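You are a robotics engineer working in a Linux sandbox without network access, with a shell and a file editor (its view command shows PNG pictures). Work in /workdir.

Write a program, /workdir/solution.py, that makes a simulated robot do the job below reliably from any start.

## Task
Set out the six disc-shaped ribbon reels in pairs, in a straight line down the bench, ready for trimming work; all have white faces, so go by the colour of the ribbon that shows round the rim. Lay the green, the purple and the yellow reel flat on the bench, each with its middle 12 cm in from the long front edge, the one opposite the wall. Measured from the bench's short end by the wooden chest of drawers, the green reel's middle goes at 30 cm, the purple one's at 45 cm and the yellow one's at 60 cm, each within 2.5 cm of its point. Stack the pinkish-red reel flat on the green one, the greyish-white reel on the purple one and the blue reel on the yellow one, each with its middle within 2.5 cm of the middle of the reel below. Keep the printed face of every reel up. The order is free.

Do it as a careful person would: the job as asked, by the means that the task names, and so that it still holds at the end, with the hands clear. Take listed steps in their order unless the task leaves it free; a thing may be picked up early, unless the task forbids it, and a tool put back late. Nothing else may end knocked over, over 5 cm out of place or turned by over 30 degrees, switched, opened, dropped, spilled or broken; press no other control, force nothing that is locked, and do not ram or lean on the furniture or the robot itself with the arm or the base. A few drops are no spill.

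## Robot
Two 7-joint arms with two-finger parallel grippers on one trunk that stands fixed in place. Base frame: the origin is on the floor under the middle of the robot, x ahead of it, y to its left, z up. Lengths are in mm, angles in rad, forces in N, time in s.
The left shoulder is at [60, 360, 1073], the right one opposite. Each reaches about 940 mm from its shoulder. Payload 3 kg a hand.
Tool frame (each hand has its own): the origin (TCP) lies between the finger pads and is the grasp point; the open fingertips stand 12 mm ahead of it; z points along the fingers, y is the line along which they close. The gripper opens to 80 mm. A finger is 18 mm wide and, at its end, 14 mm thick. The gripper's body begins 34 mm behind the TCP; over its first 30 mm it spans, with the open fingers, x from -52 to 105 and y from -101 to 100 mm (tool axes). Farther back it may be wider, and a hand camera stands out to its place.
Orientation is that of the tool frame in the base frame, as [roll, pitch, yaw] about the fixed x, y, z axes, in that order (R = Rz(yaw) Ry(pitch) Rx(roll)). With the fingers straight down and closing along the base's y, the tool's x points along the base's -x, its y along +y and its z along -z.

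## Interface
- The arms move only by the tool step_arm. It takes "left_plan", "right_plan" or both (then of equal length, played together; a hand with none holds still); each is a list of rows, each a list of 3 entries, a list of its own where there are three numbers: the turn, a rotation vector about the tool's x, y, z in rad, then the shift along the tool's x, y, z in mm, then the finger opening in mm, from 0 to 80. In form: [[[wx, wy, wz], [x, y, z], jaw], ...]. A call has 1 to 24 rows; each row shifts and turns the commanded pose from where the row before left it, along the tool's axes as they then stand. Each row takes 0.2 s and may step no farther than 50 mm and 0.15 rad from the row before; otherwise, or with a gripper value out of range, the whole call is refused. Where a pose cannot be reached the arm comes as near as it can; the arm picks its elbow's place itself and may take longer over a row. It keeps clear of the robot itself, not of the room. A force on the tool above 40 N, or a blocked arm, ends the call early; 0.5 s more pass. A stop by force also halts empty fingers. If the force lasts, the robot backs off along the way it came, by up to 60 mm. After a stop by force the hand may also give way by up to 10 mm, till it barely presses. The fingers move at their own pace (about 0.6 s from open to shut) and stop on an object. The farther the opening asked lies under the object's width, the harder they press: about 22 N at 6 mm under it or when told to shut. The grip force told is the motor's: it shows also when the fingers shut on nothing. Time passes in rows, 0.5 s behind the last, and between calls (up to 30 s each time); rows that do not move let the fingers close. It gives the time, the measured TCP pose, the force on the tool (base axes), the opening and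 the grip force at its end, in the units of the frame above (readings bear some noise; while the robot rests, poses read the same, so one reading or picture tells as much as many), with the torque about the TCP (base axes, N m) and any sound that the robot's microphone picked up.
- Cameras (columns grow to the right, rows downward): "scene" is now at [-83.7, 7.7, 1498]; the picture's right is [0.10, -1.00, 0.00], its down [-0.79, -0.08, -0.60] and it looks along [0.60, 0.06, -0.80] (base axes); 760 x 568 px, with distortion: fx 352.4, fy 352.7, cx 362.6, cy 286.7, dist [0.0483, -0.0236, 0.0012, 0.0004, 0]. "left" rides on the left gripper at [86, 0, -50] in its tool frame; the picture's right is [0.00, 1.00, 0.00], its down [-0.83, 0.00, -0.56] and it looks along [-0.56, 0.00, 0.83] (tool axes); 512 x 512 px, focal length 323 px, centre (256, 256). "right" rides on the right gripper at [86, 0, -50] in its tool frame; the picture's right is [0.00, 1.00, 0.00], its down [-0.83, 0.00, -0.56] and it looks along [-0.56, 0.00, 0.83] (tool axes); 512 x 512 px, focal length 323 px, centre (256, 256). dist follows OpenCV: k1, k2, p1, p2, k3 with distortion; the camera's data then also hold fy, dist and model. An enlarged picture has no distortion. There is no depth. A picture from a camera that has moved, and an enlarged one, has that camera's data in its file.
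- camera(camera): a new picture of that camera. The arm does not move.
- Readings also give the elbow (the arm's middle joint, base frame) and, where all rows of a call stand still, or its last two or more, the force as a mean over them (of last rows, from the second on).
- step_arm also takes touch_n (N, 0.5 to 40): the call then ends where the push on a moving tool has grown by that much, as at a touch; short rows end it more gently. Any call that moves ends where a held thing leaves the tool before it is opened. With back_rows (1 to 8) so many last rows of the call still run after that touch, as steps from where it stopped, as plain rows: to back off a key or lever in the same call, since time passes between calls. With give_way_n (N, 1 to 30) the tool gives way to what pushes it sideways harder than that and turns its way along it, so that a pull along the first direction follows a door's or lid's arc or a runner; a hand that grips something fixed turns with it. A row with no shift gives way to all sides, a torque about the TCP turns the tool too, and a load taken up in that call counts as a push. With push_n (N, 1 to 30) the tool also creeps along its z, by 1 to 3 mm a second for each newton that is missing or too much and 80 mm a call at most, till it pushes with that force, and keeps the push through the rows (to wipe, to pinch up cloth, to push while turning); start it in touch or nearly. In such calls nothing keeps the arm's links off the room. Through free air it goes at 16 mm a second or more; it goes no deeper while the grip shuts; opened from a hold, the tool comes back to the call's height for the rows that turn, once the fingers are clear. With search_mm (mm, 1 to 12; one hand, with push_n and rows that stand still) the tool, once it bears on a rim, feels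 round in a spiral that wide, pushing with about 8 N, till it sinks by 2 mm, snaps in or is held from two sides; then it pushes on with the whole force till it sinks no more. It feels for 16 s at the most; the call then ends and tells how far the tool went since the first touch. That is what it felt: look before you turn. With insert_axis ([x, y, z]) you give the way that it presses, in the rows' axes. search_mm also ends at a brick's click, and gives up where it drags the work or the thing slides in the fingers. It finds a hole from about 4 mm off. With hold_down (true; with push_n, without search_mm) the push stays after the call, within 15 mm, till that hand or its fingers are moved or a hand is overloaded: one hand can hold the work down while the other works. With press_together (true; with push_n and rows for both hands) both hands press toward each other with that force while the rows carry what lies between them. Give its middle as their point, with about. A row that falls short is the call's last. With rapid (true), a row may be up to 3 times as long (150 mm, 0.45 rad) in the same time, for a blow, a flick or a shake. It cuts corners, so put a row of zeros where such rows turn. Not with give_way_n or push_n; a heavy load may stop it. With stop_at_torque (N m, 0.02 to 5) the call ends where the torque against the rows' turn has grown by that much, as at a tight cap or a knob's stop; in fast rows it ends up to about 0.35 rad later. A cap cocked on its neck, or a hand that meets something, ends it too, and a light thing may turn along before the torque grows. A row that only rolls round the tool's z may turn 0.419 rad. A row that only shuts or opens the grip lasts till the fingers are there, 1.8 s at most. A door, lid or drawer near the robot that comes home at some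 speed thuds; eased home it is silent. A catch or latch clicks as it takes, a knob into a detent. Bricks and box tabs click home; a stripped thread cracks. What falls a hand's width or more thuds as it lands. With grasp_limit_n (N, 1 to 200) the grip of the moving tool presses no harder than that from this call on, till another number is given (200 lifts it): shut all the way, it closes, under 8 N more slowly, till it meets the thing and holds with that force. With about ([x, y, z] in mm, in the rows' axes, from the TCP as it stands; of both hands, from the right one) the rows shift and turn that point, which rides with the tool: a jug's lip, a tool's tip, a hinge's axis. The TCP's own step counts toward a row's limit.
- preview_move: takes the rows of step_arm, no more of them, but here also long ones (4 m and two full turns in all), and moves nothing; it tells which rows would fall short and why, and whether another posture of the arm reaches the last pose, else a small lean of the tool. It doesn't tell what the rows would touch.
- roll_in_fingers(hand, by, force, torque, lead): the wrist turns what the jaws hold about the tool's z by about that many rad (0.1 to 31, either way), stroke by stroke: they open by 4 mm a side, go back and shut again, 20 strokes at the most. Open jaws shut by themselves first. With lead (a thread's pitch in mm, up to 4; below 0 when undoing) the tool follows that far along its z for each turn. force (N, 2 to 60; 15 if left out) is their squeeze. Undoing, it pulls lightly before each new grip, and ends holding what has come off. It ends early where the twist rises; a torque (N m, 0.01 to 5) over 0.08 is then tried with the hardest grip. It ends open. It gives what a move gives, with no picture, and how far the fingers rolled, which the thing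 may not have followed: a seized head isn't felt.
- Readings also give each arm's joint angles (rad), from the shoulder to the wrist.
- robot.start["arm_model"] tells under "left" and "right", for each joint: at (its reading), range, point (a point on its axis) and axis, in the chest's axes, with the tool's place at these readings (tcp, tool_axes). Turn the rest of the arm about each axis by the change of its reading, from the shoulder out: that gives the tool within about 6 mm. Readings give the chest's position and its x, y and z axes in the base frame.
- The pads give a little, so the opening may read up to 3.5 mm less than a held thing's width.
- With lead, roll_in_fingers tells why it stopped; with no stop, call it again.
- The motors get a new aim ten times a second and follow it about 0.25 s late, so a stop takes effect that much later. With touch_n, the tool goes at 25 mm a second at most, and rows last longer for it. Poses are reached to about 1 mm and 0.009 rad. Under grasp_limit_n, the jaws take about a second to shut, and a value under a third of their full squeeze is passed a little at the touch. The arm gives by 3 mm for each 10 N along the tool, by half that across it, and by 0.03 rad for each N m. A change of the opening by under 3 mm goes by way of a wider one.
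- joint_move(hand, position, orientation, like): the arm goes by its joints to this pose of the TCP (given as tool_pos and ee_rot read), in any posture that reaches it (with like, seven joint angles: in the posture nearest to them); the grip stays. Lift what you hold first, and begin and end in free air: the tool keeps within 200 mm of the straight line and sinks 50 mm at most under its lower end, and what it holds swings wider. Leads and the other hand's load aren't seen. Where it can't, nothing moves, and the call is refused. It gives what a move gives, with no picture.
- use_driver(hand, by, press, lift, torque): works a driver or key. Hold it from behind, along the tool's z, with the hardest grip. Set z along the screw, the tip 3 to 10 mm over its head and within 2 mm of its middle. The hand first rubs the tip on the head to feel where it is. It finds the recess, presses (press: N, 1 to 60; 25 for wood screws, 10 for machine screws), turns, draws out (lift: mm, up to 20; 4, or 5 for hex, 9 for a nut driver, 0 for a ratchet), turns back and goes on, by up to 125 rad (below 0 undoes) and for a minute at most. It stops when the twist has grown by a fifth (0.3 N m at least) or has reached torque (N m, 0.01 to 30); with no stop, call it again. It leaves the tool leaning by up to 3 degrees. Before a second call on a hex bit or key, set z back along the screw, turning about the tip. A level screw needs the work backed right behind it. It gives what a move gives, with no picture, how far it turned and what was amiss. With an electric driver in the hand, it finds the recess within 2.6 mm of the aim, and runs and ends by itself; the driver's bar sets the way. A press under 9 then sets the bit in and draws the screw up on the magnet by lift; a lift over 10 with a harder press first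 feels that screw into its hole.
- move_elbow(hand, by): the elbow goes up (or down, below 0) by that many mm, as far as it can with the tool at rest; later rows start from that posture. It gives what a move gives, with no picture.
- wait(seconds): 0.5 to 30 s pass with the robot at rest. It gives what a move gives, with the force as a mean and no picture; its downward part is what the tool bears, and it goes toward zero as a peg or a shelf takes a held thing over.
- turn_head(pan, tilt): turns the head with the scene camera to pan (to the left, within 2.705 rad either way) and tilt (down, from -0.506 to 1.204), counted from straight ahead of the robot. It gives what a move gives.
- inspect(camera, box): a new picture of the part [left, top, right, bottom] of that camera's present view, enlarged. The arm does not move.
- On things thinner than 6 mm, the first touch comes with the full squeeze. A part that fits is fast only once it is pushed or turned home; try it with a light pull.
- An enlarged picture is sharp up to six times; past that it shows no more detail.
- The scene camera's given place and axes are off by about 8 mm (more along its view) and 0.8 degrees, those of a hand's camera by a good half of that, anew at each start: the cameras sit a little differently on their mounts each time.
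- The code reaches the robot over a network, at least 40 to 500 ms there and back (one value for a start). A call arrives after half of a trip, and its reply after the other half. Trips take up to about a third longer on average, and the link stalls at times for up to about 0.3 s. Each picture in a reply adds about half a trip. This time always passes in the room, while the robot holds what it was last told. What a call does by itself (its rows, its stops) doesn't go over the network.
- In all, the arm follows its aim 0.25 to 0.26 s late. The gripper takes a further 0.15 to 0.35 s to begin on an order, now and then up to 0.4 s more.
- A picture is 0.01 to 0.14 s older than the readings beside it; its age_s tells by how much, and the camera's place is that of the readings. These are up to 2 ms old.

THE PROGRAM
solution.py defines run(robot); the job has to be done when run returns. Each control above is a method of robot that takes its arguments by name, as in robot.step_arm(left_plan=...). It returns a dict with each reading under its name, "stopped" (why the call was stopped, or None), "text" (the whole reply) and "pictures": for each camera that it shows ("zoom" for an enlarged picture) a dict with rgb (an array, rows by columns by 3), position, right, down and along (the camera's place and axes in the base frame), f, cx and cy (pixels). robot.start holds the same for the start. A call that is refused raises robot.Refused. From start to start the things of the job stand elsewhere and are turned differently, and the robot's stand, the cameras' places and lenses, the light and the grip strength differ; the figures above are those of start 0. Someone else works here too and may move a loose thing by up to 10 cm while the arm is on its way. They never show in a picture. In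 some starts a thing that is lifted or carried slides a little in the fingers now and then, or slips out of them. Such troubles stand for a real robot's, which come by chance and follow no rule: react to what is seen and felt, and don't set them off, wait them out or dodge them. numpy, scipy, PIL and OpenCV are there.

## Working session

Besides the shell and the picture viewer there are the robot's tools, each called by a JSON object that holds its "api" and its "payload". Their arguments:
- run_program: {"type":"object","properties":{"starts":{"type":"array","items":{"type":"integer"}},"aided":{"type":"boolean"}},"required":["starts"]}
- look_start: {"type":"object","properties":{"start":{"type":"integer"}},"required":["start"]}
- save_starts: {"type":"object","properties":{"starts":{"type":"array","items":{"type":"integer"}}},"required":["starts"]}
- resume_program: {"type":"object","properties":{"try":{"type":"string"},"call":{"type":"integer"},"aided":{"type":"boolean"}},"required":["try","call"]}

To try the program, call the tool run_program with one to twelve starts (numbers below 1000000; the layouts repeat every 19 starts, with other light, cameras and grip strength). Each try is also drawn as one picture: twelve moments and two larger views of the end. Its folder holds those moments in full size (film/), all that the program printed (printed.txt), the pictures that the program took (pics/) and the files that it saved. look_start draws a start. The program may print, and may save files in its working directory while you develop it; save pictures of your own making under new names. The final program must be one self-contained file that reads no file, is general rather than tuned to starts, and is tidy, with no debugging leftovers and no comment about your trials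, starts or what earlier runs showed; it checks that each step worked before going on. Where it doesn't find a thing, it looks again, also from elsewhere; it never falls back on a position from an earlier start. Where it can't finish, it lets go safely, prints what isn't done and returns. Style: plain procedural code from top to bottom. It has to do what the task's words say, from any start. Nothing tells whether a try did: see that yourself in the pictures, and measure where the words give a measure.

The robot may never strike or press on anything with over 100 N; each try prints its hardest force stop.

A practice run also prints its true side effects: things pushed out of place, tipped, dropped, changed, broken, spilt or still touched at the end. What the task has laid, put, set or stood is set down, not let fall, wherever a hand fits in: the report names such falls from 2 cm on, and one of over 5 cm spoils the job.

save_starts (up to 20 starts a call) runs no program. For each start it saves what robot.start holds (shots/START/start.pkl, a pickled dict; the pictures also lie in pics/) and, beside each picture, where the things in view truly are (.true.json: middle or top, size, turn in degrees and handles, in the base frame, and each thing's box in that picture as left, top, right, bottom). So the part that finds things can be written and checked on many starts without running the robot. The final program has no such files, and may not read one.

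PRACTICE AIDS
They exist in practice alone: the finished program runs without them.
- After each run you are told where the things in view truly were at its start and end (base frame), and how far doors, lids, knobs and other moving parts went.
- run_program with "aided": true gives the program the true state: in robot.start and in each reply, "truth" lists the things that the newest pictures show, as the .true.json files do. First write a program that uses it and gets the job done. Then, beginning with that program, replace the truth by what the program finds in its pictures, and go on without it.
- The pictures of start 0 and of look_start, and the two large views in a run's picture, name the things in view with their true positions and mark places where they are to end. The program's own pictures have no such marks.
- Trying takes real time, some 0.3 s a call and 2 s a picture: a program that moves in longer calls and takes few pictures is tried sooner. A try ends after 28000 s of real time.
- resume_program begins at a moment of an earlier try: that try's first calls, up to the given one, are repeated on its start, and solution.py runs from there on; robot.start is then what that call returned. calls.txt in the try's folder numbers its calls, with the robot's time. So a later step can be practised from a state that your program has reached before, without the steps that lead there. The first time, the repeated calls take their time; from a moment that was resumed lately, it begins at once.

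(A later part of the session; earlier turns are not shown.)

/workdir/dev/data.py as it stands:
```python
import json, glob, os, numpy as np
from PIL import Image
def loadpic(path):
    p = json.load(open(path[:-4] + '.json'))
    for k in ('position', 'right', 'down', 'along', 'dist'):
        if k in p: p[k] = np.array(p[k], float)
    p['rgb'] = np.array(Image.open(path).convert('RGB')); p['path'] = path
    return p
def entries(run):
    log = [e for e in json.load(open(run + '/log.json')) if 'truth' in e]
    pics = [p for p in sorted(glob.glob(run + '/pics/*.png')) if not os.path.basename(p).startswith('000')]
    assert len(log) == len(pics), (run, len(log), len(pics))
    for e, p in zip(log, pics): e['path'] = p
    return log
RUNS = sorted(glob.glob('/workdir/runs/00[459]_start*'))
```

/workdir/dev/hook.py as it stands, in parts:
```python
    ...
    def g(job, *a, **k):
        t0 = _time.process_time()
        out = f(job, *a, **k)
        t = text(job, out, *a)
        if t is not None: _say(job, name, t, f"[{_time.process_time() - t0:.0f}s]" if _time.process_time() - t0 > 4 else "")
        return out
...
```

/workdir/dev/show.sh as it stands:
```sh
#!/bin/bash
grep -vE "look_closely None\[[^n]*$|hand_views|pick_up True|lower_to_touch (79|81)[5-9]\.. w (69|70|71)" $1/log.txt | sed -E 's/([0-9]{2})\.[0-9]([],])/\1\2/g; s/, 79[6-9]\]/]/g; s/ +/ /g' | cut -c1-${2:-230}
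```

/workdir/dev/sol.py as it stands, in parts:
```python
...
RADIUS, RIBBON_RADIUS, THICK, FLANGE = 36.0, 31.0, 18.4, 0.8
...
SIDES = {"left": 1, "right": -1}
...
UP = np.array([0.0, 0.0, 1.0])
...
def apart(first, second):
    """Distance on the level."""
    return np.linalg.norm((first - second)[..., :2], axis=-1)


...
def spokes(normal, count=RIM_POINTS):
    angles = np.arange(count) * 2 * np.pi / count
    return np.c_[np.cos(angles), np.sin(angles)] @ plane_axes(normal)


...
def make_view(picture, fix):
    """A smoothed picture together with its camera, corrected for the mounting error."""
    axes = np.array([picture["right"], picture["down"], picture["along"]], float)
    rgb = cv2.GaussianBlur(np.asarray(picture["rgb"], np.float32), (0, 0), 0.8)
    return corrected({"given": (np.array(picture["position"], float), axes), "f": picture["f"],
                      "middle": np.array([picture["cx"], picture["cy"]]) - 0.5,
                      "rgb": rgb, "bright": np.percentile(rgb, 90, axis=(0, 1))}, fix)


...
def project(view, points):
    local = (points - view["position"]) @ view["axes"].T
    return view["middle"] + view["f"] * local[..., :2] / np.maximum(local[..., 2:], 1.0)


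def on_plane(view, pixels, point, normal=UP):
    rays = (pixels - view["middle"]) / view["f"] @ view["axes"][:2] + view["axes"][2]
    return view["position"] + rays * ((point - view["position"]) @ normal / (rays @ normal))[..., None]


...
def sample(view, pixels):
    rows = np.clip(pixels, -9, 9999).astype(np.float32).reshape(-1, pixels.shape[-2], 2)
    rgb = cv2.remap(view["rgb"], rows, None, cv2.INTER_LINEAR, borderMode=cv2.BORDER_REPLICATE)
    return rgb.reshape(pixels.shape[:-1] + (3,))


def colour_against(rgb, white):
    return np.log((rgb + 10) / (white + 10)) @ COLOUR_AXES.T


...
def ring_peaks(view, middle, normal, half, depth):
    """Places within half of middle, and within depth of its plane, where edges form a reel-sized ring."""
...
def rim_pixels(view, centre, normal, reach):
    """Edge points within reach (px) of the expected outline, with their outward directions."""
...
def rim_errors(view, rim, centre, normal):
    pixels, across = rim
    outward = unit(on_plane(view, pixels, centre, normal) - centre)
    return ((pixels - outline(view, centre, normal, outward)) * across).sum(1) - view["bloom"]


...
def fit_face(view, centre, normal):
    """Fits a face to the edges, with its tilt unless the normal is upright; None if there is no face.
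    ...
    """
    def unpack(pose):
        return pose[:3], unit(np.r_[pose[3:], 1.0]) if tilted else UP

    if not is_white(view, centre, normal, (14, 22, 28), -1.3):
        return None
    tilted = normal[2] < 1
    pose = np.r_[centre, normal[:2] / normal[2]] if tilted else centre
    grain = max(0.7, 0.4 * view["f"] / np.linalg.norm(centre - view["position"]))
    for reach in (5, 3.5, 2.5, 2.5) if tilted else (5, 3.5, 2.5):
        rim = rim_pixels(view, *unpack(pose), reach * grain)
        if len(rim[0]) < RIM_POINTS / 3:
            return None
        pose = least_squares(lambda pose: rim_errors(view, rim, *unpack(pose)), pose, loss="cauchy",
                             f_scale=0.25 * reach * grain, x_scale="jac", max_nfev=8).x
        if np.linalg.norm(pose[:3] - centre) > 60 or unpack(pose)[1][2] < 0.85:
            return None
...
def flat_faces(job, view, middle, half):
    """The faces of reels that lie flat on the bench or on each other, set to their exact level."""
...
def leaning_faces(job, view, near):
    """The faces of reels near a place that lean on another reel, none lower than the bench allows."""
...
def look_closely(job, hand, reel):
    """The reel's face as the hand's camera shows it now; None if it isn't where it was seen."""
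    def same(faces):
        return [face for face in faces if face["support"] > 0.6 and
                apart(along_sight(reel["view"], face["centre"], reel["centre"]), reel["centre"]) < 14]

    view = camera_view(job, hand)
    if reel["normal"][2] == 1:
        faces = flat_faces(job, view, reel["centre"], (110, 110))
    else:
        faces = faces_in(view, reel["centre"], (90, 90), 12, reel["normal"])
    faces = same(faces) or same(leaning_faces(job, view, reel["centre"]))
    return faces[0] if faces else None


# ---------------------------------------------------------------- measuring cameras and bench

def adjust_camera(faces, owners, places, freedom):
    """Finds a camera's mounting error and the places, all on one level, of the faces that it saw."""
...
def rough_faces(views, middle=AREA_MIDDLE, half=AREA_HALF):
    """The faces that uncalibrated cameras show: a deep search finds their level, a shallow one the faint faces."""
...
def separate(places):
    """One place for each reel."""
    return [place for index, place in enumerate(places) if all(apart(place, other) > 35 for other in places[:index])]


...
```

View /workdir/dev/look113.png

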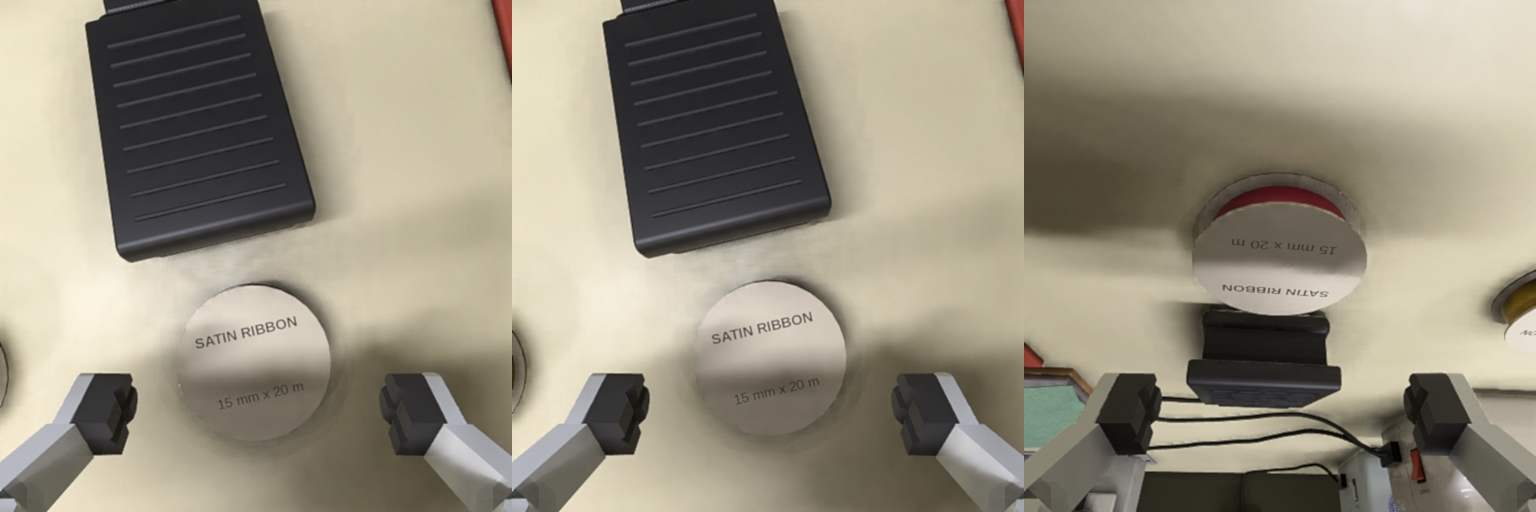

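```bash
cd /workdir && cat > dev/d8.py <<'E'
import sys; sys.path.insert(0,'/workdir/dev')
import sol, numpy as np
from sol import *
from data import loadpic
for n in ('128','145'):
    view=make_view(loadpic(f'runs/019_start113/pics/{n}_right.png'),np.zeros(7))
    mid=np.array([810.4,18.9,798.1])
    pk=ring_peaks(view,mid,UP,(110,110),8)
    print(n,[np.round(p,1) for p in pk[:3]], view['bright'])
    for c in pk[:1]:
        for radii in ((14,22,28),(20,25,29,33)):
            pixels = project(view, c + np.multiply.outer(radii, spokes(UP)))
            colour = colour_against(sample(view, pixels), view["bright"])
            print(radii,(np.linalg.norm(colour[..., :2], axis=-1) > 0.3).mean(1),(colour[...,2]<-1.3).mean(1), colour[...,2].min())
        grain = max(0.7, 0.4 * view["f"] / np.linalg.norm(c - view["position"]))
        pose=c
        for reach in (5,3.5,2.5):
            rim=rim_pixels(view,pose,UP,reach*grain)
            pose = least_squares(lambda pose: rim_errors(view, rim, pose,UP), pose, loss="cauchy", f_scale=0.25 * reach * grain, x_scale="jac", max_nfev=8).x
            e=rim_errors(view,rim,pose,UP)
            print(reach,grain,len(rim[0]),pose.round(1),(np.abs(e)<grain).sum()/72)
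        print(np.round(e,1))
        f=fit_face(view,c,UP); print(f and (f['centre'],f['support']))
E
OMP_NUM_THREADS=1 python3 dev/d8.py; head -8 runs/019_start113/log.txt
```

```text
128 [array([803.4,  19.9, 798.1]), array([830.3,  17.5, 789.6]), array([829.2,  11.1, 789.6])] [236.8227  228.36757 201.07553]
(14, 22, 28) [0. 0. 0.] [0. 0. 0.] -1.096826195716858
(20, 25, 29, 33) [0. 0. 0. 0.] [0. 0. 0. 0.] -0.9440004626909891
5 0.8376286273056526 69 [804.   19.6 799.4] 0.3472222222222222
3.5 0.8376286273056526 68 [804.   19.2 800.4] 0.4861111111111111
2.5 0.8376286273056526 62 [804.   19.  800.5] 0.5138888888888888
[ 0.5 -0.   0.  -0.4  0.  -0.5 -0.4 -1.2 -1.4 -1.7 -1.3 -1.4  1.2  0.3
  1.8 -1.3  0.1  0.2 -0.5 -0.2 -0.1 -0.6 -0.   1.7  0.2 -1.2  0.6  1.5
  0.8 -0.4  0.9  1.7  0.5  1.1  0.3  1.6 -0.3 -0.2 -0.3 -2.8 -0.4 -0.2
 -2.   0.8 -0.2  0.7 -2.3 -1.6 -1.5 -0.9 -0.9 -0.2 -0.3  0.1  0.3  0.6
  0.7  0.9  0.9  0.6  0.6  0.4]
None
145 [array([803.4,  19.9, 798.1]), array([765.9, -35.7, 805.7]), array([832.8,   8.9, 802. ])] [230.8214  222.56151 195.92293]
(14, 22, 28) [0. 0. 0.] [0. 0. 0.] -1.165858268737793
(20, 25, 29, 33) [0. 0. 0. 0.] [0. 0. 0. 0.] -0.9418229659398396
5 0.832876571311675 68 [804.   19.1 799.8] 0.375
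3.5 0.832876571311675 64 [804.   18.8 800.3] 0.5416666666666666
2.5 0.832876571311675 57 [804.1  18.6 800.5] 0.5277777777777778
[ 0.5  0.3  0.2 -0.1  0.1 -0.2 -0.4 -0.5 -0.9 -1.3 -0.7 -0.2 -1.1  1.3
 -1.  -0.5  0.6 -0.6  0.  -0.9  1.7  0.1  1.6  0.9  0.3 -0.1  0.5  0.4
  1.5  0.2 -2.1  0.3  1.8 -0.6 -0.6 -0.3 -0.4 -1.4 -2.6  0.   0.7 -2.5
 -2.  -1.8 -1.1 -1.  -0.6 -0.6 -0.   0.1  0.4  0.6  0.7  0.7  0.4  0.5
  0.3]
None
    44 calibrate_hand left [[662.4, 212.2, 798.1], [686.5, 335.6, 798.1], [835.7, 181.1, 798.1], [826.7, 325.4, 798.1], [811.0, 19.0, 798.1]] [8s]
    80 calibrate_hand right [[685.4, -414.1, 798.3]] [7s]
    80 calibrate_scene True [10.462, -1.754, 7.71, 0.007, -0.008, -0.001, -0.251] 
    80 calibrate True bench 779.7 [23s]
    80 survey purple[662.3, 212.3, 798.1] grey[686.7, 335.5, 798.1] green[685.5, -414.3, 798.1] yellow[835.6, 181.1, 798.1] blue[826.8, 325.3, 798.1] red[810.4, 18.9, 798.1] [5s]
    80 measure_bench True [588.0, -500.0, 779.7] [6s]
    80 PREVIEW right cost 0 lean 0 every row is in reach
    80 next_plan right green[685.5, -414.3, 798.1] -> [708.0, -200.0, 798.1] cost 0 lean 0 yaw -5 14 
```

```bash
cd /workdir && python3 - <<'E'
p='/workdir/dev/sol.py'
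s=open(p).read()
def rep(a,b):
    global s
    assert s.count(a)==1,(a,s.count(a))
    s=s.replace(a,b)
rep('''                      "rgb": rgb, "bright": np.percentile(rgb, 90, axis=(0, 1))}, fix)''',
'''                      "rgb": rgb, "bright": np.percentile(rgb, 90, axis=(0, 1)), "blur": 1}, fix)''')
rep('''    grain = max(0.7, 0.4 * view["f"] / np.linalg.norm(centre - view["position"]))''',
'''    grain = view["blur"] * max(0.7, 0.4 * view["f"] / np.linalg.norm(centre - view["position"]))''')
rep('''    faces = same(faces) or same(leaning_faces(job, view, reel["centre"]))
    return faces[0] if faces else None
''','''    faces = same(faces) or same(leaning_faces(job, view, reel["centre"]))
    if not faces and reel["normal"][2] == 1:
        # Seen from straight above, a face may differ from the bench only in hue, which makes for a blurred edge.
        faces = same(flat_faces(job, dict(view, blur=2), reel["centre"], (110, 110)))
    return faces[0] if faces else None
''')
open(p,'w').write(s)
E
cat > dev/d9.py <<'E'
import sys, glob, re; sys.path.insert(0,'/workdir/dev')
import sol, numpy as np
from sol import *
from data import loadpic
for run in sys.argv[1:]:
    log=open(run+'/log.txt').read()
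    job=SimpleNamespace(bench=float(re.search(r'bench (\d+\.\d)',log)[1]))
    for hand in SIDES:
        pics=[p for p in sorted(glob.glob(run+f'/pics/*_{hand}.png')) if '/000' not in p]
        near=np.array(eval(re.search(r'calibrate_hand '+hand+r' (\[\[.*?\]\])',log)[1])[0])
        views=[make_view(loadpic(p),np.zeros(7)) for p in pics[:8]]
        faces=[f for f in rough_faces(views,near,(230,230)) if f['support']>0.8]
        places=np.array(separate([f['centre'] for f in faces]))
        owners=[apart(places,f['centre']).argmin() for f in faces]
        fix,_,_=adjust_camera(faces,owners,places,50)
        for p in pics[8:]:
            v=make_view(loadpic(p),fix)
            mid=on_plane(v,np.array([256.,330]),(job.bench+THICK)*UP)
            a=flat_faces(job,v,mid,(110,110)); b=flat_faces(job,dict(v,blur=2),mid,(110,110))
            out=[]
            for f in b:
                m=[g for g in a if apart(g['centre'],f['centre'])<10]
                out.append(f"d{np.linalg.norm(m[0]['centre']-f['centre']):.1f} s{m[0]['support']:.2f}/{f['support']:.2f}" if m else f"NEW {f['centre'].round(1)} s{f['support']:.2f}")
            print(run[-8:],p[-13:],len(a),out)
E
OMP_NUM_THREADS=1 python3 dev/d9.py runs/019_start113 runs/019_start103 > dev/o1.txt & OMP_NUM_THREADS=1 python3 dev/d9.py runs/019_start109 runs/019_start102 > dev/o2.txt; wait; cat dev/o1.txt dev/o2.txt
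```

```text
start113 /185_left.png 1 ['d0.0 s1.00/1.00']
start113 /187_left.png 1 ['d0.0 s0.97/0.99']
start113 /209_left.png 2 ['d0.0 s0.99/1.00', 'd0.1 s0.94/1.00']
start113 /214_left.png 1 ['d0.0 s0.99/0.99']
start113 /235_left.png 1 ['d0.0 s0.99/1.00']
start113 /238_left.png 1 ['d0.0 s0.99/1.00']
start113 /258_left.png 1 ['d0.0 s0.97/1.00']
start113 /262_left.png 1 ['d0.0 s1.00/1.00']
start113 072_right.png 1 ['d0.0 s0.99/1.00']
start113 076_right.png 1 ['d0.0 s0.96/1.00']
start113 096_right.png 1 ['d0.0 s1.00/0.99']
start113 102_right.png 1 ['d0.0 s1.00/1.00']
start113 128_right.png 0 ['NEW [809.1  18.5 798.1] s0.89']
start113 145_right.png 0 ['NEW [809.3  18.3 798.1] s0.90']
start113 160_right.png 1 ['d0.1 s0.96/1.00']
start113 164_right.png 1 ['d0.1 s0.93/0.96']
start103 /118_left.png 1 ['d0.0 s1.00/1.00']
start103 /123_left.png 1 ['d0.0 s0.96/0.97']
start103 /145_left.png 1 ['d0.0 s0.99/1.00']
start103 /149_left.png 1 ['d0.0 s0.94/1.00']
start103 /172_left.png 1 ['d0.0 s0.99/1.00']
start103 /175_left.png 1 ['d0.0 s1.00/1.00']
start103 /197_left.png 1 ['d0.0 s0.99/1.00']
start103 /200_left.png 1 ['d0.0 s0.99/0.99']
start103 /222_left.png 1 ['d0.0 s1.00/1.00']
start103 /226_left.png 1 ['d0.0 s0.96/1.00']
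start103 072_right.png 1 ['d0.0 s0.99/0.99']
start103 076_right.png 1 ['d0.0 s0.99/1.00']
start103 102_right.png 1 ['d0.0 s0.85/0.86']
start109 /145_left.png 2 ['d0.0 s0.99/1.00', 'd0.0 s0.92/1.00']
start109 /148_left.png 1 ['d0.0 s1.00/1.00']
start109 /171_left.png 2 ['d0.0 s0.97/1.00', 'd0.2 s0.93/1.00']
start109 /176_left.png 1 ['d0.1 s0.96/0.97']
start109 /194_left.png 2 ['d0.0 s1.00/1.00', 'd0.1 s0.89/1.00']
start109 /198_left.png 1 ['d0.0 s0.96/1.00']
start109 /219_left.png 1 ['d0.0 s0.97/1.00']
start109 /224_left.png 1 ['d0.0 s1.00/0.99']
start109 /240_left.png 1 ['d0.0 s0.99/1.00']
start109 /243_left.png 1 ['d0.0 s0.99/1.00']
start109 /264_left.png 1 ['d0.0 s0.99/0.99']
start109 /269_left.png 1 ['d0.0 s0.99/1.00']
start109 /286_left.png 1 ['d0.0 s0.99/1.00']
start109 /290_left.png 1 ['d0.0 s1.00/1.00']
start109 073_right.png 1 ['d0.0 s0.99/0.99']
start109 076_right.png 1 ['d0.0 s1.00/1.00']
start109 101_right.png 0 []
start109 117_right.png 1 ['d0.0 s0.99/0.99']
start109 122_right.png 1 ['d0.0 s0.89/0.94']
start102 /127_left.png 2 ['d0.0 s1.00/1.00', 'd0.0 s1.00/1.00']
start102 /133_left.png 1 ['d0.0 s0.99/1.00']
start102 /157_left.png 2 ['d0.0 s0.97/1.00', 'd0.1 s0.90/1.00']
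start102 /160_left.png 1 ['d0.1 s0.89/1.00']
start102 /177_left.png 2 ['d0.0 s0.96/1.00', 'd0.1 s0.92/1.00']
start102 /180_left.png 0 []
start102 /194_left.png 2 ['d0.0 s0.96/0.99', 'd0.1 s0.85/0.93']
start102 /198_left.png 1 ['d0.0 s0.90/0.99']
start102 /220_left.png 1 ['d0.0 s1.00/1.00']
start102 /222_left.png 1 ['d0.0 s1.00/1.00']
start102 /241_left.png 1 ['d0.0 s1.00/1.00']
start102 /243_left.png 1 ['d0.0 s1.00/1.00']
start102 /265_left.png 1 ['d0.0 s0.99/1.00']
start102 /268_left.png 1 ['d0.0 s0.99/1.00']
start102 073_right.png 1 ['d0.0 s1.00/0.99']
start102 076_right.png 1 ['d0.0 s0.99/1.00']
start102 101_right.png 1 ['d0.0 s0.96/0.96']
start102 104_right.png 1 ['d0.0 s0.99/1.00']
```

```bash
cd /workdir && cat dev/sol.py dev/hook.py > solution.py
```

```text
(no output)
```

{"api": "run_program", "payload": {"starts": [114,115,116,117,118,121,124,125,127,130,140,143]}}

```text
start 114: the program ran to its end; ended at 384 s after 197 calls; force stops 0; side effects: none; picture: runs/020_start114/film.png
truly, at the start (base frame, mm): ribbon reel middle [671.0, -103.0, 789.0], turned -142.0 degrees; bench front strip top [720.0, 400.0, 780.0], turned -90.0 degrees; ribbon reel middle [670.0, 230.0, 789.0], turned -90.0 degrees; ribbon reel middle [801.0, 214.0, 789.0], turned -28.0 degrees; ribbon reel middle [810.0, 20.0, 789.0], turned -90.0 degrees; ribbon reel middle [685.0, 330.0, 789.0], turned 52.0 degrees; ribbon reel middle [830.0, 324.0, 789.0], turned 86.0 degrees; iron heat dial middle [905.0, -300.0, 865.0], turned to 0.0 degrees (shut 0.0, open 270.0); iron middle [905.0, -285.0, 862.0], turned -90.0 degrees; silicone iron rest middle [905.0, -276.0, 783.0], turned -90.0 degrees
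truly, at the end (base frame, mm): ribbon reel middle [710.0, -197.0, 789.0], turned -150.0 degrees; bench front strip top [720.0, 400.0, 780.0], turned -90.0 degrees; ribbon reel middle [710.0, -48.0, 789.0], turned -80.0 degrees; ribbon reel middle [709.0, 103.0, 789.0], turned -38.0 degrees; ribbon reel middle [708.0, -196.0, 808.0], turned -113.0 degrees; ribbon reel middle [709.0, -47.0, 808.0], turned 23.0 degrees; ribbon reel middle [710.0, 104.0, 808.0], turned 107.0 degrees
truly, parts that move: iron heat dial turns from 0 (shut) to 270 (open) degrees: 0 at the start, 0 to 0 on the way, 0 at the end; front machine stitch dial turns from 0 (shut) to 180 (open) degrees: 0 at the start, 0 to 0 on the way, 0 at the end; front machine stitch length dial turns from 0 (shut) to 120 (open) degrees: 40 at the start, 40 to 40 on the way, 40 at the end; front machine reverse lever slides from 0 (shut) to 13 (open) mm: -0 at the start, -0 to -0 on the way, -0 at the end; sewing pedal turns from 0 (shut) to 10 (open) degrees: -0 at the start, -0 to -0 on the way, -0 at the end; front machine power switch turns from 0 (shut) to 24 (open) degrees: -0 at the start, -0 to -0 on the way, -0 at the end; front machine handwheel turns from 0 (shut) to 360 (open) degrees: -0 at the start, -0 to -0 on the way, -0 at the end; front machine bobbin winder slides from 0 (shut) to 10 (open) mm: 0 at the start, 0 to 0 on the way, 0 at the end
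Done: all three pairs are in place.

start 115: the program ran to its end; ended at 383 s after 215 calls; force stops 0; side effects: none; picture: runs/020_start115/film.png
truly, at the start (base frame, mm): ribbon reel middle [707.0, -269.0, 789.0], turned -150.0 degrees; bench front strip top [770.0, 400.0, 780.0], turned -90.0 degrees; ribbon reel middle [720.0, 230.0, 789.0], turned -90.0 degrees; ribbon reel middle [860.0, 200.0, 789.0], turned -90.0 degrees; ribbon reel middle [860.0, 20.0, 789.0], turned -90.0 degrees; ribbon reel middle [745.0, 354.0, 789.0], turned -81.0 degrees; ribbon reel middle [882.0, 314.0, 789.0], turned -94.0 degrees
truly, at the end (base frame, mm): ribbon reel middle [757.0, -198.0, 789.0], turned -145.0 degrees; bench front strip top [770.0, 400.0, 780.0], turned -90.0 degrees; ribbon reel middle [756.0, -50.0, 789.0], turned -109.0 degrees; ribbon reel middle [757.0, 103.0, 789.0], turned -99.0 degrees; ribbon reel middle [759.0, -200.0, 808.0], turned -142.0 degrees; ribbon reel middle [755.0, -48.0, 808.0], turned -111.0 degrees; ribbon reel middle [757.0, 102.0, 808.0], turned -110.0 degrees
truly, parts that move: front machine stitch dial turns from 0 (shut) to 180 (open) degrees: 0 at the start, 0 to 0 on the way, 0 at the end; front machine stitch length dial turns from 0 (shut) to 120 (open) degrees: 40 at the start, 40 to 40 on the way, 40 at the end; front machine reverse lever slides from 0 (shut) to 13 (open) mm: -0 at the start, -0 to -0 on the way, -0 at the end; sewing pedal turns from 0 (shut) to 10 (open) degrees: -0 at the start, -0 to -0 on the way, -0 at the end; front machine power switch turns from 0 (shut) to 24 (open) degrees: -0 at the start, -0 to -0 on the way, -0 at the end; front machine handwheel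 turns from 0 (shut) to 360 (open) degrees: -0 at the start, -0 to -0 on the way, -0 at the end; tweezers leg turns from 0 (shut) to 3 (open) degrees: -0 at the start, -0 to -0 on the way, -0 at the end; iron heat dial turns from 0 (shut) to 270 (open) degrees: 0 at the start, 0 to 0 on the way, 0 at the end
Done: all three pairs are in place.

start 116: the program ran to its end; ended at 408 s after 215 calls; force stops 0; side effects: none; picture: runs/020_start116/film.png
truly, at the start (base frame, mm): ribbon reel middle [665.0, -84.0, 789.0], turned 49.0 degrees; bench front strip top [720.0, 450.0, 780.0], turned -90.0 degrees; ribbon reel middle [670.0, 280.0, 789.0], turned -90.0 degrees; ribbon reel middle [789.0, 234.0, 789.0], turned 177.0 degrees; ribbon reel middle [803.0, -16.0, 789.0], turned 98.0 degrees; ribbon reel middle [702.0, 407.0, 789.0], turned 80.0 degrees; ribbon reel middle [810.0, 380.0, 789.0], turned -90.0 degrees; iron heat dial middle [905.0, -250.0, 865.0], turned to 0.0 degrees (shut 0.0, open 270.0); iron middle [905.0, -235.0, 862.0], turned -90.0 degrees; silicone iron rest middle [905.0, -226.0, 783.0], turned -90.0 degrees; sewing pedal middle [921.0, 70.0, 810.0], turned to -0.0 degrees (shut 0.0, open 10.0); foot control middle [930.0, 70.0, 791.0], turned -90.0 degrees
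truly, at the end (base frame, mm): ribbon reel middle [708.0, -148.0, 789.0], turned 43.0 degrees; bench front strip top [720.0, 450.0, 780.0], turned -90.0 degrees; ribbon reel middle [710.0, 2.0, 789.0], turned -111.0 degrees; ribbon reel middle [707.0, 154.0, 789.0], turned 169.0 degrees; ribbon reel middle [706.0, -149.0, 808.0], turned 121.0 degrees; ribbon reel middle [706.0, 2.0, 808.0], turned 51.0 degrees; ribbon reel middle [706.0, 154.0, 808.0], turned -109.0 degrees
truly, parts that move: iron heat dial turns from 0 (shut) to 270 (open) degrees: 0 at the start, 0 to 0 on the way, 0 at the end; sewing pedal turns from 0 (shut) to 10 (open) degrees: -0 at the start, -0 to -0 on the way, -0 at the end; front machine stitch dial turns from 0 (shut) to 180 (open) degrees: 0 at the start, 0 to 0 on the way, 0 at the end; front machine stitch length dial turns from 0 (shut) to 120 (open) degrees: 40 at the start, 40 to 40 on the way, 40 at the end; front machine reverse lever slides from 0 (shut) to 13 (open) mm: -0 at the start, -0 to -0 on the way, -0 at the end; front machine power switch turns from 0 (shut) to 24 (open) degrees: -0 at the start, -0 to -0 on the way, -0 at the end; front machine handwheel turns from 0 (shut) to 360 (open) degrees: -0 at the start, -0 to -0 on the way, -0 at the end; tweezers leg turns from 0 (shut) to 3 (open) degrees: -0 at the start, -0 to -0 on the way, -0 at the end
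Done: all three pairs are in place.

start 117: the program ran to its end; ended at 385 s after 187 calls; force stops 0; side effects: none; picture: runs/020_start117/film.png
truly, at the start (base frame, mm): ribbon reel middle [633.0, -331.0, 789.0], turned 156.0 degrees; bench front strip top [670.0, 450.0, 780.0], turned -90.0 degrees; ribbon reel middle [603.0, 297.0, 789.0], turned -89.0 degrees; ribbon reel middle [749.0, 252.0, 789.0], turned 166.0 degrees; ribbon reel middle [760.0, 70.0, 789.0], turned -90.0 degrees; ribbon reel middle [630.0, 400.0, 789.0], turned -90.0 degrees; ribbon reel middle [749.0, 362.0, 789.0], turned -138.0 degrees; iron heat dial middle [855.0, -250.0, 865.0], turned to 0.0 degrees (shut 0.0, open 270.0)
truly, at the end (base frame, mm): ribbon reel middle [661.0, -148.0, 789.0], turned 172.0 degrees; bench front strip top [670.0, 450.0, 780.0], turned -90.0 degrees; ribbon reel middle [661.0, 2.0, 789.0], turned -124.0 degrees; ribbon reel middle [660.0, 152.0, 789.0], turned 155.0 degrees; ribbon reel middle [661.0, -146.0, 808.0], turned -128.0 degrees; ribbon reel middle [661.0, 4.0, 808.0], turned -125.0 degrees; ribbon reel middle [659.0, 153.0, 808.0], turned -157.0 degrees
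truly, parts that move: iron heat dial turns from 0 (shut) to 270 (open) degrees: 0 at the start, 0 to 0 on the way, 0 at the end; front machine stitch dial turns from 0 (shut) to 180 (open) degrees: 0 at the start, 0 to 0 on the way, 0 at the end; front machine stitch length dial turns from 0 (shut) to 120 (open) degrees: 40 at the start, 40 to 40 on the way, 40 at the end; front machine reverse lever slides from 0 (shut) to 13 (open) mm: -0 at the start, -0 to -0 on the way, -0 at the end; sewing pedal turns from 0 (shut) to 10 (open) degrees: -0 at the start, -0 to -0 on the way, -0 at the end; front machine power switch turns from 0 (shut) to 24 (open) degrees: -0 at the start, -0 to -0 on the way, -0 at the end; tweezers leg turns from 0 (shut) to 3 (open) degrees: -0 at the start, -0 to -0 on the way, -0 at the end; front machine bobbin cover slides from 0 (shut) to 32 (open) mm: 0 at the start, 0 to 0 on the way, 0 at the end
Done: all three pairs are in place.

start 118: the program ran to its end; ended at 417 s after 234 calls; force stops 0; side effects: none; picture: runs/020_start118/film.png
truly, at the start (base frame, mm): ribbon reel middle [669.0, -362.0, 789.0], turned -96.0 degrees; bench front strip top [720.0, 400.0, 780.0], turned -90.0 degrees; ribbon reel middle [679.0, 249.0, 789.0], turned -152.0 degrees; ribbon reel middle [810.0, 200.0, 789.0], turned -90.0 degrees; ribbon reel middle [810.0, 20.0, 789.0], turned -90.0 degrees; ribbon reel middle [688.0, 394.0, 789.0], turned -135.0 degrees; ribbon reel middle [797.0, 362.0, 789.0], turned 173.0 degrees; iron heat dial middle [905.0, -300.0, 865.0], turned to 0.0 degrees (shut 0.0, open 270.0)
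truly, at the end (base frame, mm): ribbon reel middle [712.0, -198.0, 789.0], turned -82.0 degrees; bench front strip top [720.0, 400.0, 780.0], turned -90.0 degrees; ribbon reel middle [709.0, -47.0, 789.0], turned -175.0 degrees; ribbon reel middle [711.0, 101.0, 789.0], turned -100.0 degrees; ribbon reel middle [713.0, -196.0, 808.0], turned -114.0 degrees; ribbon reel middle [710.0, -46.0, 808.0], turned -178.0 degrees; ribbon reel middle [711.0, 102.0, 808.0], turned 148.0 degrees
truly, parts that move: iron heat dial turns from 0 (shut) to 270 (open) degrees: 0 at the start, 0 to 0 on the way, 0 at the end; front machine stitch dial turns from 0 (shut) to 180 (open) degrees: 0 at the start, 0 to 0 on the way, 0 at the end; front machine stitch length dial turns from 0 (shut) to 120 (open) degrees: 40 at the start, 40 to 40 on the way, 40 at the end; front machine reverse lever slides from 0 (shut) to 13 (open) mm: -0 at the start, -0 to -0 on the way, -0 at the end; sewing pedal turns from 0 (shut) to 10 (open) degrees: -0 at the start, -0 to -0 on the way, -0 at the end; front machine power switch turns from 0 (shut) to 24 (open) degrees: -0 at the start, -0 to -0 on the way, -0 at the end; front machine handwheel turns from 0 (shut) to 360 (open) degrees: -0 at the start, -0 to -0 on the way, -0 at the end; tweezers leg turns from 0 (shut) to 3 (open) degrees: -0 at the start, -0 to -0 on the way, -0 at the end
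Done: all three pairs are in place.

start 121: the program ran to its end; ended at 402 s after 192 calls; force stops 0; side effects: none; picture: runs/020_start121/film.png
truly, at the start (base frame, mm): ribbon reel middle [729.0, -173.0, 789.0], turned 116.0 degrees; bench front strip top [770.0, 350.0, 780.0], turned -90.0 degrees; ribbon reel middle [720.0, 180.0, 789.0], turned -90.0 degrees; ribbon reel middle [870.0, 140.0, 789.0], turned 11.0 degrees; ribbon reel middle [860.0, -30.0, 789.0], turned -90.0 degrees; ribbon reel middle [737.0, 286.0, 789.0], turned -45.0 degrees; ribbon reel middle [882.0, 268.0, 789.0], turned 67.0 degrees
truly, at the end (base frame, mm): ribbon reel middle [759.0, -244.0, 789.0], turned 110.0 degrees; bench front strip top [770.0, 350.0, 780.0], turned -90.0 degrees; ribbon reel middle [760.0, -100.0, 789.0], turned -158.0 degrees; ribbon reel middle [759.0, 53.0, 789.0], turned 12.0 degrees; ribbon reel middle [759.0, -244.0, 808.0], turned -133.0 degrees; ribbon reel middle [758.0, -100.0, 808.0], turned -72.0 degrees; ribbon reel middle [759.0, 53.0, 808.0], turned 50.0 degrees
truly, parts that move: front machine stitch dial turns from 0 (shut) to 180 (open) degrees: 0 at the start, 0 to 0 on the way, 0 at the end; front machine stitch length dial turns from 0 (shut) to 120 (open) degrees: 40 at the start, 40 to 40 on the way, 40 at the end; front machine reverse lever slides from 0 (shut) to 13 (open) mm: -0 at the start, -0 to -0 on the way, -0 at the end; sewing pedal turns from 0 (shut) to 10 (open) degrees: -0 at the start, -0 to -0 on the way, -0 at the end; front machine power switch turns from 0 (shut) to 24 (open) degrees: -0 at the start, -0 to -0 on the way, -0 at the end; tweezers leg turns from 0 (shut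) to 3 (open) degrees: -0 at the start, -0 to -0 on the way, -0 at the end; front machine handwheel turns from 0 (shut) to 360 (open) degrees: -0 at the start, -0 to -0 on the way, -0 at the end; front machine tension dial turns from 0 (shut) to 200 (open) degrees: 80 at the start, 80 to 80 on the way, 80 at the end
Done: all three pairs are in place.

start 124: the program ran to its end; ended at 364 s after 203 calls; force stops 0; side effects: none; picture: runs/020_start124/film.png
truly, at the start (base frame, mm): ribbon reel middle [737.0, -295.0, 789.0], turned -161.0 degrees; bench front strip top [770.0, 350.0, 780.0], turned -90.0 degrees; ribbon reel middle [720.0, 180.0, 789.0], turned -90.0 degrees; ribbon reel middle [837.0, 164.0, 789.0], turned 110.0 degrees; ribbon reel middle [860.0, -30.0, 789.0], turned -90.0 degrees; ribbon reel middle [717.0, 280.0, 789.0], turned -95.0 degrees; ribbon reel middle [881.0, 268.0, 789.0], turned -165.0 degrees
truly, at the end (base frame, mm): ribbon reel middle [760.0, -249.0, 789.0], turned -157.0 degrees; bench front strip top [770.0, 350.0, 780.0], turned -90.0 degrees; ribbon reel middle [759.0, -100.0, 789.0], turned -128.0 degrees; ribbon reel middle [758.0, 50.0, 789.0], turned 100.0 degrees; ribbon reel middle [760.0, -251.0, 808.0], turned -128.0 degrees; ribbon reel middle [760.0, -101.0, 808.0], turned -121.0 degrees; ribbon reel middle [758.0, 50.0, 808.0], turned 178.0 degrees
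truly, parts that move: front machine stitch dial turns from 0 (shut) to 180 (open) degrees: 0 at the start, 0 to 0 on the way, 0 at the end; front machine stitch length dial turns from 0 (shut) to 120 (open) degrees: 40 at the start, 40 to 40 on the way, 40 at the end; front machine reverse lever slides from 0 (shut) to 13 (open) mm: -0 at the start, -0 to -0 on the way, -0 at the end; sewing pedal turns from 0 (shut) to 10 (open) degrees: -0 at the start, -0 to -0 on the way, -0 at the end; front machine power switch turns from 0 (shut) to 24 (open) degrees: -0 at the start, -0 to -0 on the way, -0 at the end; tweezers leg turns from 0 (shut) to 3 (open) degrees: -0 at the start, -0 to -0 on the way, -0 at the end; front machine tension dial turns from 0 (shut) to 200 (open) degrees: 80 at the start, 80 to 80 on the way, 80 at the end; front machine bobbin cover slides from 0 (shut) to 32 (open) mm: 0 at the start, 0 to 0 on the way, 0 at the end
Done: all three pairs are in place.

start 125: the program ran to its end; ended at 346 s after 188 calls; force stops 0; side effects: none; picture: runs/020_start125/film.png
truly, at the start (base frame, mm): ribbon reel middle [753.0, -429.0, 789.0], turned -70.0 degrees; bench front strip top [770.0, 400.0, 780.0], turned -90.0 degrees; ribbon reel middle [720.0, 230.0, 789.0], turned -90.0 degrees; ribbon reel middle [859.0, 186.0, 789.0], turned 19.0 degrees; ribbon reel middle [860.0, 20.0, 789.0], turned -90.0 degrees; ribbon reel middle [753.0, 337.0, 789.0], turned -22.0 degrees; ribbon reel middle [894.0, 341.0, 789.0], turned -48.0 degrees
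truly, at the end (base frame, mm): ribbon reel middle [759.0, -199.0, 789.0], turned -52.0 degrees; bench front strip top [770.0, 400.0, 780.0], turned -90.0 degrees; ribbon reel middle [760.0, -49.0, 789.0], turned -109.0 degrees; ribbon reel middle [760.0, 101.0, 789.0], turned 12.0 degrees; ribbon reel middle [759.0, -201.0, 808.0], turned -142.0 degrees; ribbon reel middle [758.0, -49.0, 808.0], turned -51.0 degrees; ribbon reel middle [762.0, 100.0, 808.0], turned -71.0 degrees
truly, parts that move: front machine stitch dial turns from 0 (shut) to 180 (open) degrees: 0 at the start, 0 to 0 on the way, 0 at the end; front machine stitch length dial turns from 0 (shut) to 120 (open) degrees: 40 at the start, 40 to 40 on the way, 40 at the end; front machine reverse lever slides from 0 (shut) to 13 (open) mm: -0 at the start, -0 to -0 on the way, -0 at the end; sewing pedal turns from 0 (shut) to 10 (open) degrees: -0 at the start, -0 to -0 on the way, -0 at the end; front machine power switch turns from 0 (shut) to 24 (open) degrees: -0 at the start, -0 to -0 on the way, -0 at the end; front machine handwheel turns from 0 (shut) to 360 (open) degrees: -0 at the start, -0 to -0 on the way, -0 at the end; tweezers leg turns from 0 (shut) to 3 (open) degrees: -0 at the start, -0 to -0 on the way, -0 at the end; front machine bobbin cover slides from 0 (shut) to 32 (open) mm: 0 at the start, 0 to 0 on the way, 0 at the end
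Done: all three pairs are in place.

start 127: the program ran to its end; ended at 384 s after 191 calls; force stops 0; side effects: none; picture: runs/020_start127/film.png
truly, at the start (base frame, mm): ribbon reel middle [717.0, -281.0, 789.0], turned -145.0 degrees; bench front strip top [770.0, 350.0, 780.0], turned -90.0 degrees; ribbon reel middle [736.0, 167.0, 789.0], turned 89.0 degrees; ribbon reel middle [860.0, 150.0, 789.0], turned -90.0 degrees; ribbon reel middle [860.0, -1.0, 789.0], turned 70.0 degrees; ribbon reel middle [730.0, 300.0, 789.0], turned -90.0 degrees; ribbon reel middle [837.0, 268.0, 789.0], turned -108.0 degrees; iron heat dial middle [955.0, -350.0, 865.0], turned to 0.0 degrees (shut 0.0, open 270.0); iron middle [955.0, -335.0, 862.0], turned -90.0 degrees; silicone iron rest middle [955.0, -326.0, 783.0], turned -90.0 degrees
truly, at the end (base frame, mm): ribbon reel middle [758.0, -248.0, 789.0], turned -142.0 degrees; bench front strip top [770.0, 350.0, 780.0], turned -90.0 degrees; ribbon reel middle [763.0, -98.0, 789.0], turned 42.0 degrees; ribbon reel middle [760.0, 52.0, 789.0], turned -109.0 degrees; ribbon reel middle [759.0, -248.0, 808.0], turned 25.0 degrees; ribbon reel middle [763.0, -97.0, 808.0], turned -118.0 degrees; ribbon reel middle [760.0, 53.0, 808.0], turned -125.0 degrees
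truly, parts that move: iron heat dial turns from 0 (shut) to 270 (open) degrees: 0 at the start, 0 to 0 on the way, 0 at the end; front machine stitch dial turns from 0 (shut) to 180 (open) degrees: 0 at the start, 0 to 0 on the way, 0 at the end; front machine stitch length dial turns from 0 (shut) to 120 (open) degrees: 40 at the start, 40 to 40 on the way, 40 at the end; front machine reverse lever slides from 0 (shut) to 13 (open) mm: -0 at the start, -0 to -0 on the way, -0 at the end; sewing pedal turns from 0 (shut) to 10 (open) degrees: -0 at the start, -0 to -0 on the way, -0 at the end; front machine power switch turns from 0 (shut) to 24 (open) degrees: -0 at the start, -0 to -0 on the way, -0 at the end; tweezers leg turns from 0 (shut) to 3 (open) degrees: -0 at the start, -0 to -0 on the way, -0 at the end; front machine handwheel turns from 0 (shut) to 360 (open) degrees: -0 at the start, -0 to -0 on the way, -0 at the end
Done: all three pairs are in place.

start 130: the program ran to its end; ended at 437 s after 253 calls; force stops 0; side effects: none; picture: runs/020_start130/film.png
truly, at the start (base frame, mm): ribbon reel middle [789.0, -235.0, 789.0], turned 17.0 degrees; ribbon reel middle [750.0, 266.0, 789.0], turned 129.0 degrees; ribbon reel middle [860.0, 250.0, 789.0], turned -90.0 degrees; ribbon reel middle [861.0, 1.0, 789.0], turned -6.0 degrees; ribbon reel middle [745.0, 420.0, 789.0], turned 90.0 degrees; ribbon reel middle [860.0, 380.0, 789.0], turned -90.0 degrees; iron heat dial middle [955.0, -250.0, 865.0], turned to 0.0 degrees (shut 0.0, open 270.0); iron middle [955.0, -235.0, 862.0], turned -90.0 degrees; silicone iron rest middle [955.0, -226.0, 783.0], turned -90.0 degrees; sewing pedal middle [971.0, 70.0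, 810.0], turned to -0.0 degrees (shut 0.0, open 10.0); foot control middle [980.0, 70.0, 791.0], turned -90.0 degrees
truly, at the end (base frame, mm): ribbon reel middle [761.0, -150.0, 789.0], turned 24.0 degrees; bench front strip top [770.0, 450.0, 780.0], turned -90.0 degrees; ribbon reel middle [757.0, 2.0, 789.0], turned 110.0 degrees; ribbon reel middle [756.0, 151.0, 789.0], turned -95.0 degrees; ribbon reel middle [762.0, -152.0, 808.0], turned -47.0 degrees; ribbon reel middle [757.0, 2.0, 808.0], turned 56.0 degrees; ribbon reel middle [758.0, 150.0, 808.0], turned -108.0 degrees
truly, parts that move: iron heat dial turns from 0 (shut) to 270 (open) degrees: 0 at the start, 0 to 0 on the way, 0 at the end; sewing pedal turns from 0 (shut) to 10 (open) degrees: -0 at the start, -0 to -0 on the way, -0 at the end; front machine stitch dial turns from 0 (shut) to 180 (open) degrees: 0 at the start, 0 to 0 on the way, 0 at the end; front machine stitch length dial turns from 0 (shut) to 120 (open) degrees: 40 at the start, 40 to 40 on the way, 40 at the end; front machine reverse lever slides from 0 (shut) to 13 (open) mm: -0 at the start, -0 to -0 on the way, -0 at the end; tweezers leg turns from 0 (shut) to 3 (open) degrees: -0 at the start, -0 to -0 on the way, -0 at the end; front machine power switch turns from 0 (shut) to 24 (open) degrees: -0 at the start, -0 to -0 on the way, -0 at the end; front machine handwheel turns from 0 (shut) to 360 (open) degrees: -0 at the start, -0 to -0 on the way, -0 at the end
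Done: all three pairs are in place.

start 140: the program ran to its end; ended at 376 s after 213 calls; force stops 0; side effects: none; picture: runs/020_start140/film.png
truly, at the start (base frame, mm): ribbon reel middle [729.0, -173.0, 789.0], turned 116.0 degrees; bench front strip top [770.0, 350.0, 780.0], turned -90.0 degrees; ribbon reel middle [720.0, 180.0, 789.0], turned -90.0 degrees; ribbon reel middle [870.0, 140.0, 789.0], turned 11.0 degrees; ribbon reel middle [860.0, -30.0, 789.0], turned -90.0 degrees; ribbon reel middle [737.0, 286.0, 789.0], turned -45.0 degrees; ribbon reel middle [882.0, 268.0, 789.0], turned 67.0 degrees; front machine stitch dial middle [1046.0, 192.0, 1010.0], turned to 0.0 degrees (shut 0.0, open 180.0)
truly, at the end (base frame, mm): ribbon reel middle [758.0, -250.0, 789.0], turned 110.0 degrees; bench front strip top [770.0, 350.0, 780.0], turned -90.0 degrees; ribbon reel middle [762.0, -101.0, 789.0], turned -137.0 degrees; ribbon reel middle [760.0, 51.0, 789.0], turned 12.0 degrees; ribbon reel middle [759.0, -250.0, 808.0], turned -134.0 degrees; ribbon reel middle [762.0, -100.0, 808.0], turned -101.0 degrees; ribbon reel middle [758.0, 52.0, 808.0], turned 50.0 degrees
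truly, parts that move: front machine stitch dial turns from 0 (shut) to 180 (open) degrees: 0 at the start, 0 to 0 on the way, 0 at the end; front machine stitch length dial turns from 0 (shut) to 120 (open) degrees: 40 at the start, 40 to 40 on the way, 40 at the end; front machine reverse lever slides from 0 (shut) to 13 (open) mm: -0 at the start, -0 to -0 on the way, -0 at the end; sewing pedal turns from 0 (shut) to 10 (open) degrees: -0 at the start, -0 to -0 on the way, -0 at the end; front machine power switch turns from 0 (shut) to 24 (open) degrees: -0 at the start, -0 to -0 on the way, -0 at the end; front machine handwheel turns from 0 (shut) to 360 (open) degrees: -0 at the start, -0 to -0 on the way, -0 at the end; tweezers leg turns from 0 (shut) to 3 (open) degrees: -0 at the start, -0 to -0 on the way, -0 at the end; front machine tension dial turns from 0 (shut) to 200 (open) degrees: 80 at the start, 80 to 80 on the way, 80 at the end
Done: all three pairs are in place.

start 143: the program ran to its end; ended at 468 s after 248 calls; force stops 0; side effects: none; picture: runs/020_start143/film.png
truly, at the start (base frame, mm): ribbon reel middle [737.0, -295.0, 789.0], turned -161.0 degrees; bench front strip top [770.0, 350.0, 780.0], turned -90.0 degrees; ribbon reel middle [720.0, 180.0, 789.0], turned -90.0 degrees; ribbon reel middle [837.0, 164.0, 789.0], turned 110.0 degrees; ribbon reel middle [860.0, -30.0, 789.0], turned -90.0 degrees; ribbon reel middle [717.0, 280.0, 789.0], turned -95.0 degrees; ribbon reel middle [881.0, 268.0, 789.0], turned -165.0 degrees
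truly, at the end (base frame, mm): ribbon reel middle [761.0, -248.0, 789.0], turned -159.0 degrees; bench front strip top [770.0, 350.0, 780.0], turned -90.0 degrees; ribbon reel middle [758.0, -98.0, 789.0], turned -129.0 degrees; ribbon reel middle [759.0, 52.0, 789.0], turned 101.0 degrees; ribbon reel middle [760.0, -249.0, 808.0], turned -143.0 degrees; ribbon reel middle [756.0, -98.0, 808.0], turned -121.0 degrees; ribbon reel middle [757.0, 52.0, 808.0], turned 168.0 degrees
truly, parts that move: front machine stitch dial turns from 0 (shut) to 180 (open) degrees: 0 at the start, 0 to 0 on the way, 0 at the end; front machine stitch length dial turns from 0 (shut) to 120 (open) degrees: 40 at the start, 40 to 40 on the way, 40 at the end; front machine reverse lever slides from 0 (shut) to 13 (open) mm: -0 at the start, -0 to -0 on the way, -0 at the end; sewing pedal turns from 0 (shut) to 10 (open) degrees: -0 at the start, -0 to -0 on the way, -0 at the end; tweezers leg turns from 0 (shut) to 3 (open) degrees: -0 at the start, -0 to -0 on the way, -0 at the end; front machine handwheel turns from 0 (shut) to 360 (open) degrees: -0 at the start, -0 to -0 on the way, -0 at the end; front machine tension dial turns from 0 (shut) to 200 (open) degrees: 80 at the start, 80 to 80 on the way, 80 at the end; front machine needle bar slides from 0 (shut) to 32 (open) mm: 0 at the start, 0 to 0 on the way, 0 at the end
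Done: all three pairs are in place.
```

```bash
cd /workdir; for s in 114 115 116 117 118 121 124 125 127 130 140 143; do echo "== $s slips $(grep -c 'left the tool' runs/020_start$s/log.txt)"; dev/show.sh runs/020_start$s 200 | grep -E "PREVIEW.*fall|STOP|FAIL|NONE|False|POSTURE|none| n\[" | grep -v "left the tool" | head -12; done
cat > dev/moved.py <<'E'
import re,glob,numpy as np
for f in sorted(glob.glob('/workdir/runs/*/log.txt')):
    L=open(f).read().split('\n'); prev=None; flag=False
    for l in L:
        if 'pick_up False' in l: flag=True
        if ' survey ' in l:
            cur={m[0]:np.array(eval(m[1])) for m in re.findall(r'(\w+)(\[[-\d., ]+\])',l) if m[0] not in('n','None')}
            if flag and prev:
                for k in cur:
                    if k in prev and np.linalg.norm(cur[k]-prev[k])>15:
                        r=lambda p:min(np.hypot(p[0]-60,p[1]-360),np.hypot(p[0]-60,p[1]+360))
                        print(f[14:-8],k,prev[k][:2],(cur[k]-prev[k])[:2].round(),round(np.linalg.norm(cur[k]-prev[k])),round(r(prev[k])),'->',round(r(cur[k])))
            prev=cur; flag=False
E
python3 dev/moved.py
```

```text
== 114 slips 0
 329 look_closely NONE 
 329 pick_up False w 79.8 z 860.2 q [-0.094, 0.976, 0.22, 1.124, -0.204, 1.061, 0.086] 
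== 115 slips 1
== 116 slips 1
== 117 slips 0
== 118 slips 2
== 121 slips 0
== 124 slips 0
 141 look_closely NONE 
 141 pick_up False w 80.1 z 821.6 q [0.117, 1.239, 0.412, 1.028, -1.129, 0.356, -2.265] 
== 125 slips 0
== 127 slips 0
== 130 slips 3
== 140 slips 1
== 143 slips 1
010_start6 red [812.3  69.4] [  0. -88.] 89 806 -> 826
011_start44 blue [794.7 315.4] [ 29. -73.] 79 736 -> 773
013_start7 green [ 761.9 -250. ] [-29. 222.] 224 710 -> 750
013_start7 grey [732.7 -27.7] [ 274. -174.] 325 750 -> 960
013_start7 grey [732.8 -27.7] [290. -42.] 293 750 -> 1005
013_start7 green [ 761.  -250.2] [-28. 223.] 225 710 -> 750
013_start7 grey [1022.4  -72.8] [-307.  180.] 357 1004 -> 702
013_start7 grey [937.4 -49.1] [-205.   20.] 206 931 -> 750
019_start102 grey [739.1 286.5] [66. 50.] 83 683 -> 746
019_start103 red [809.1  20. ] [14. 73.] 74 823 -> 809
019_start109 red [810.9  19.9] [-22.  59.] 63 824 -> 781
020_start114 blue [829.  324.3] [-91.  -2.] 91 770 -> 679
020_start124 red [859.6 -30.9] [ 5. 50.] 51 865 -> 874
```

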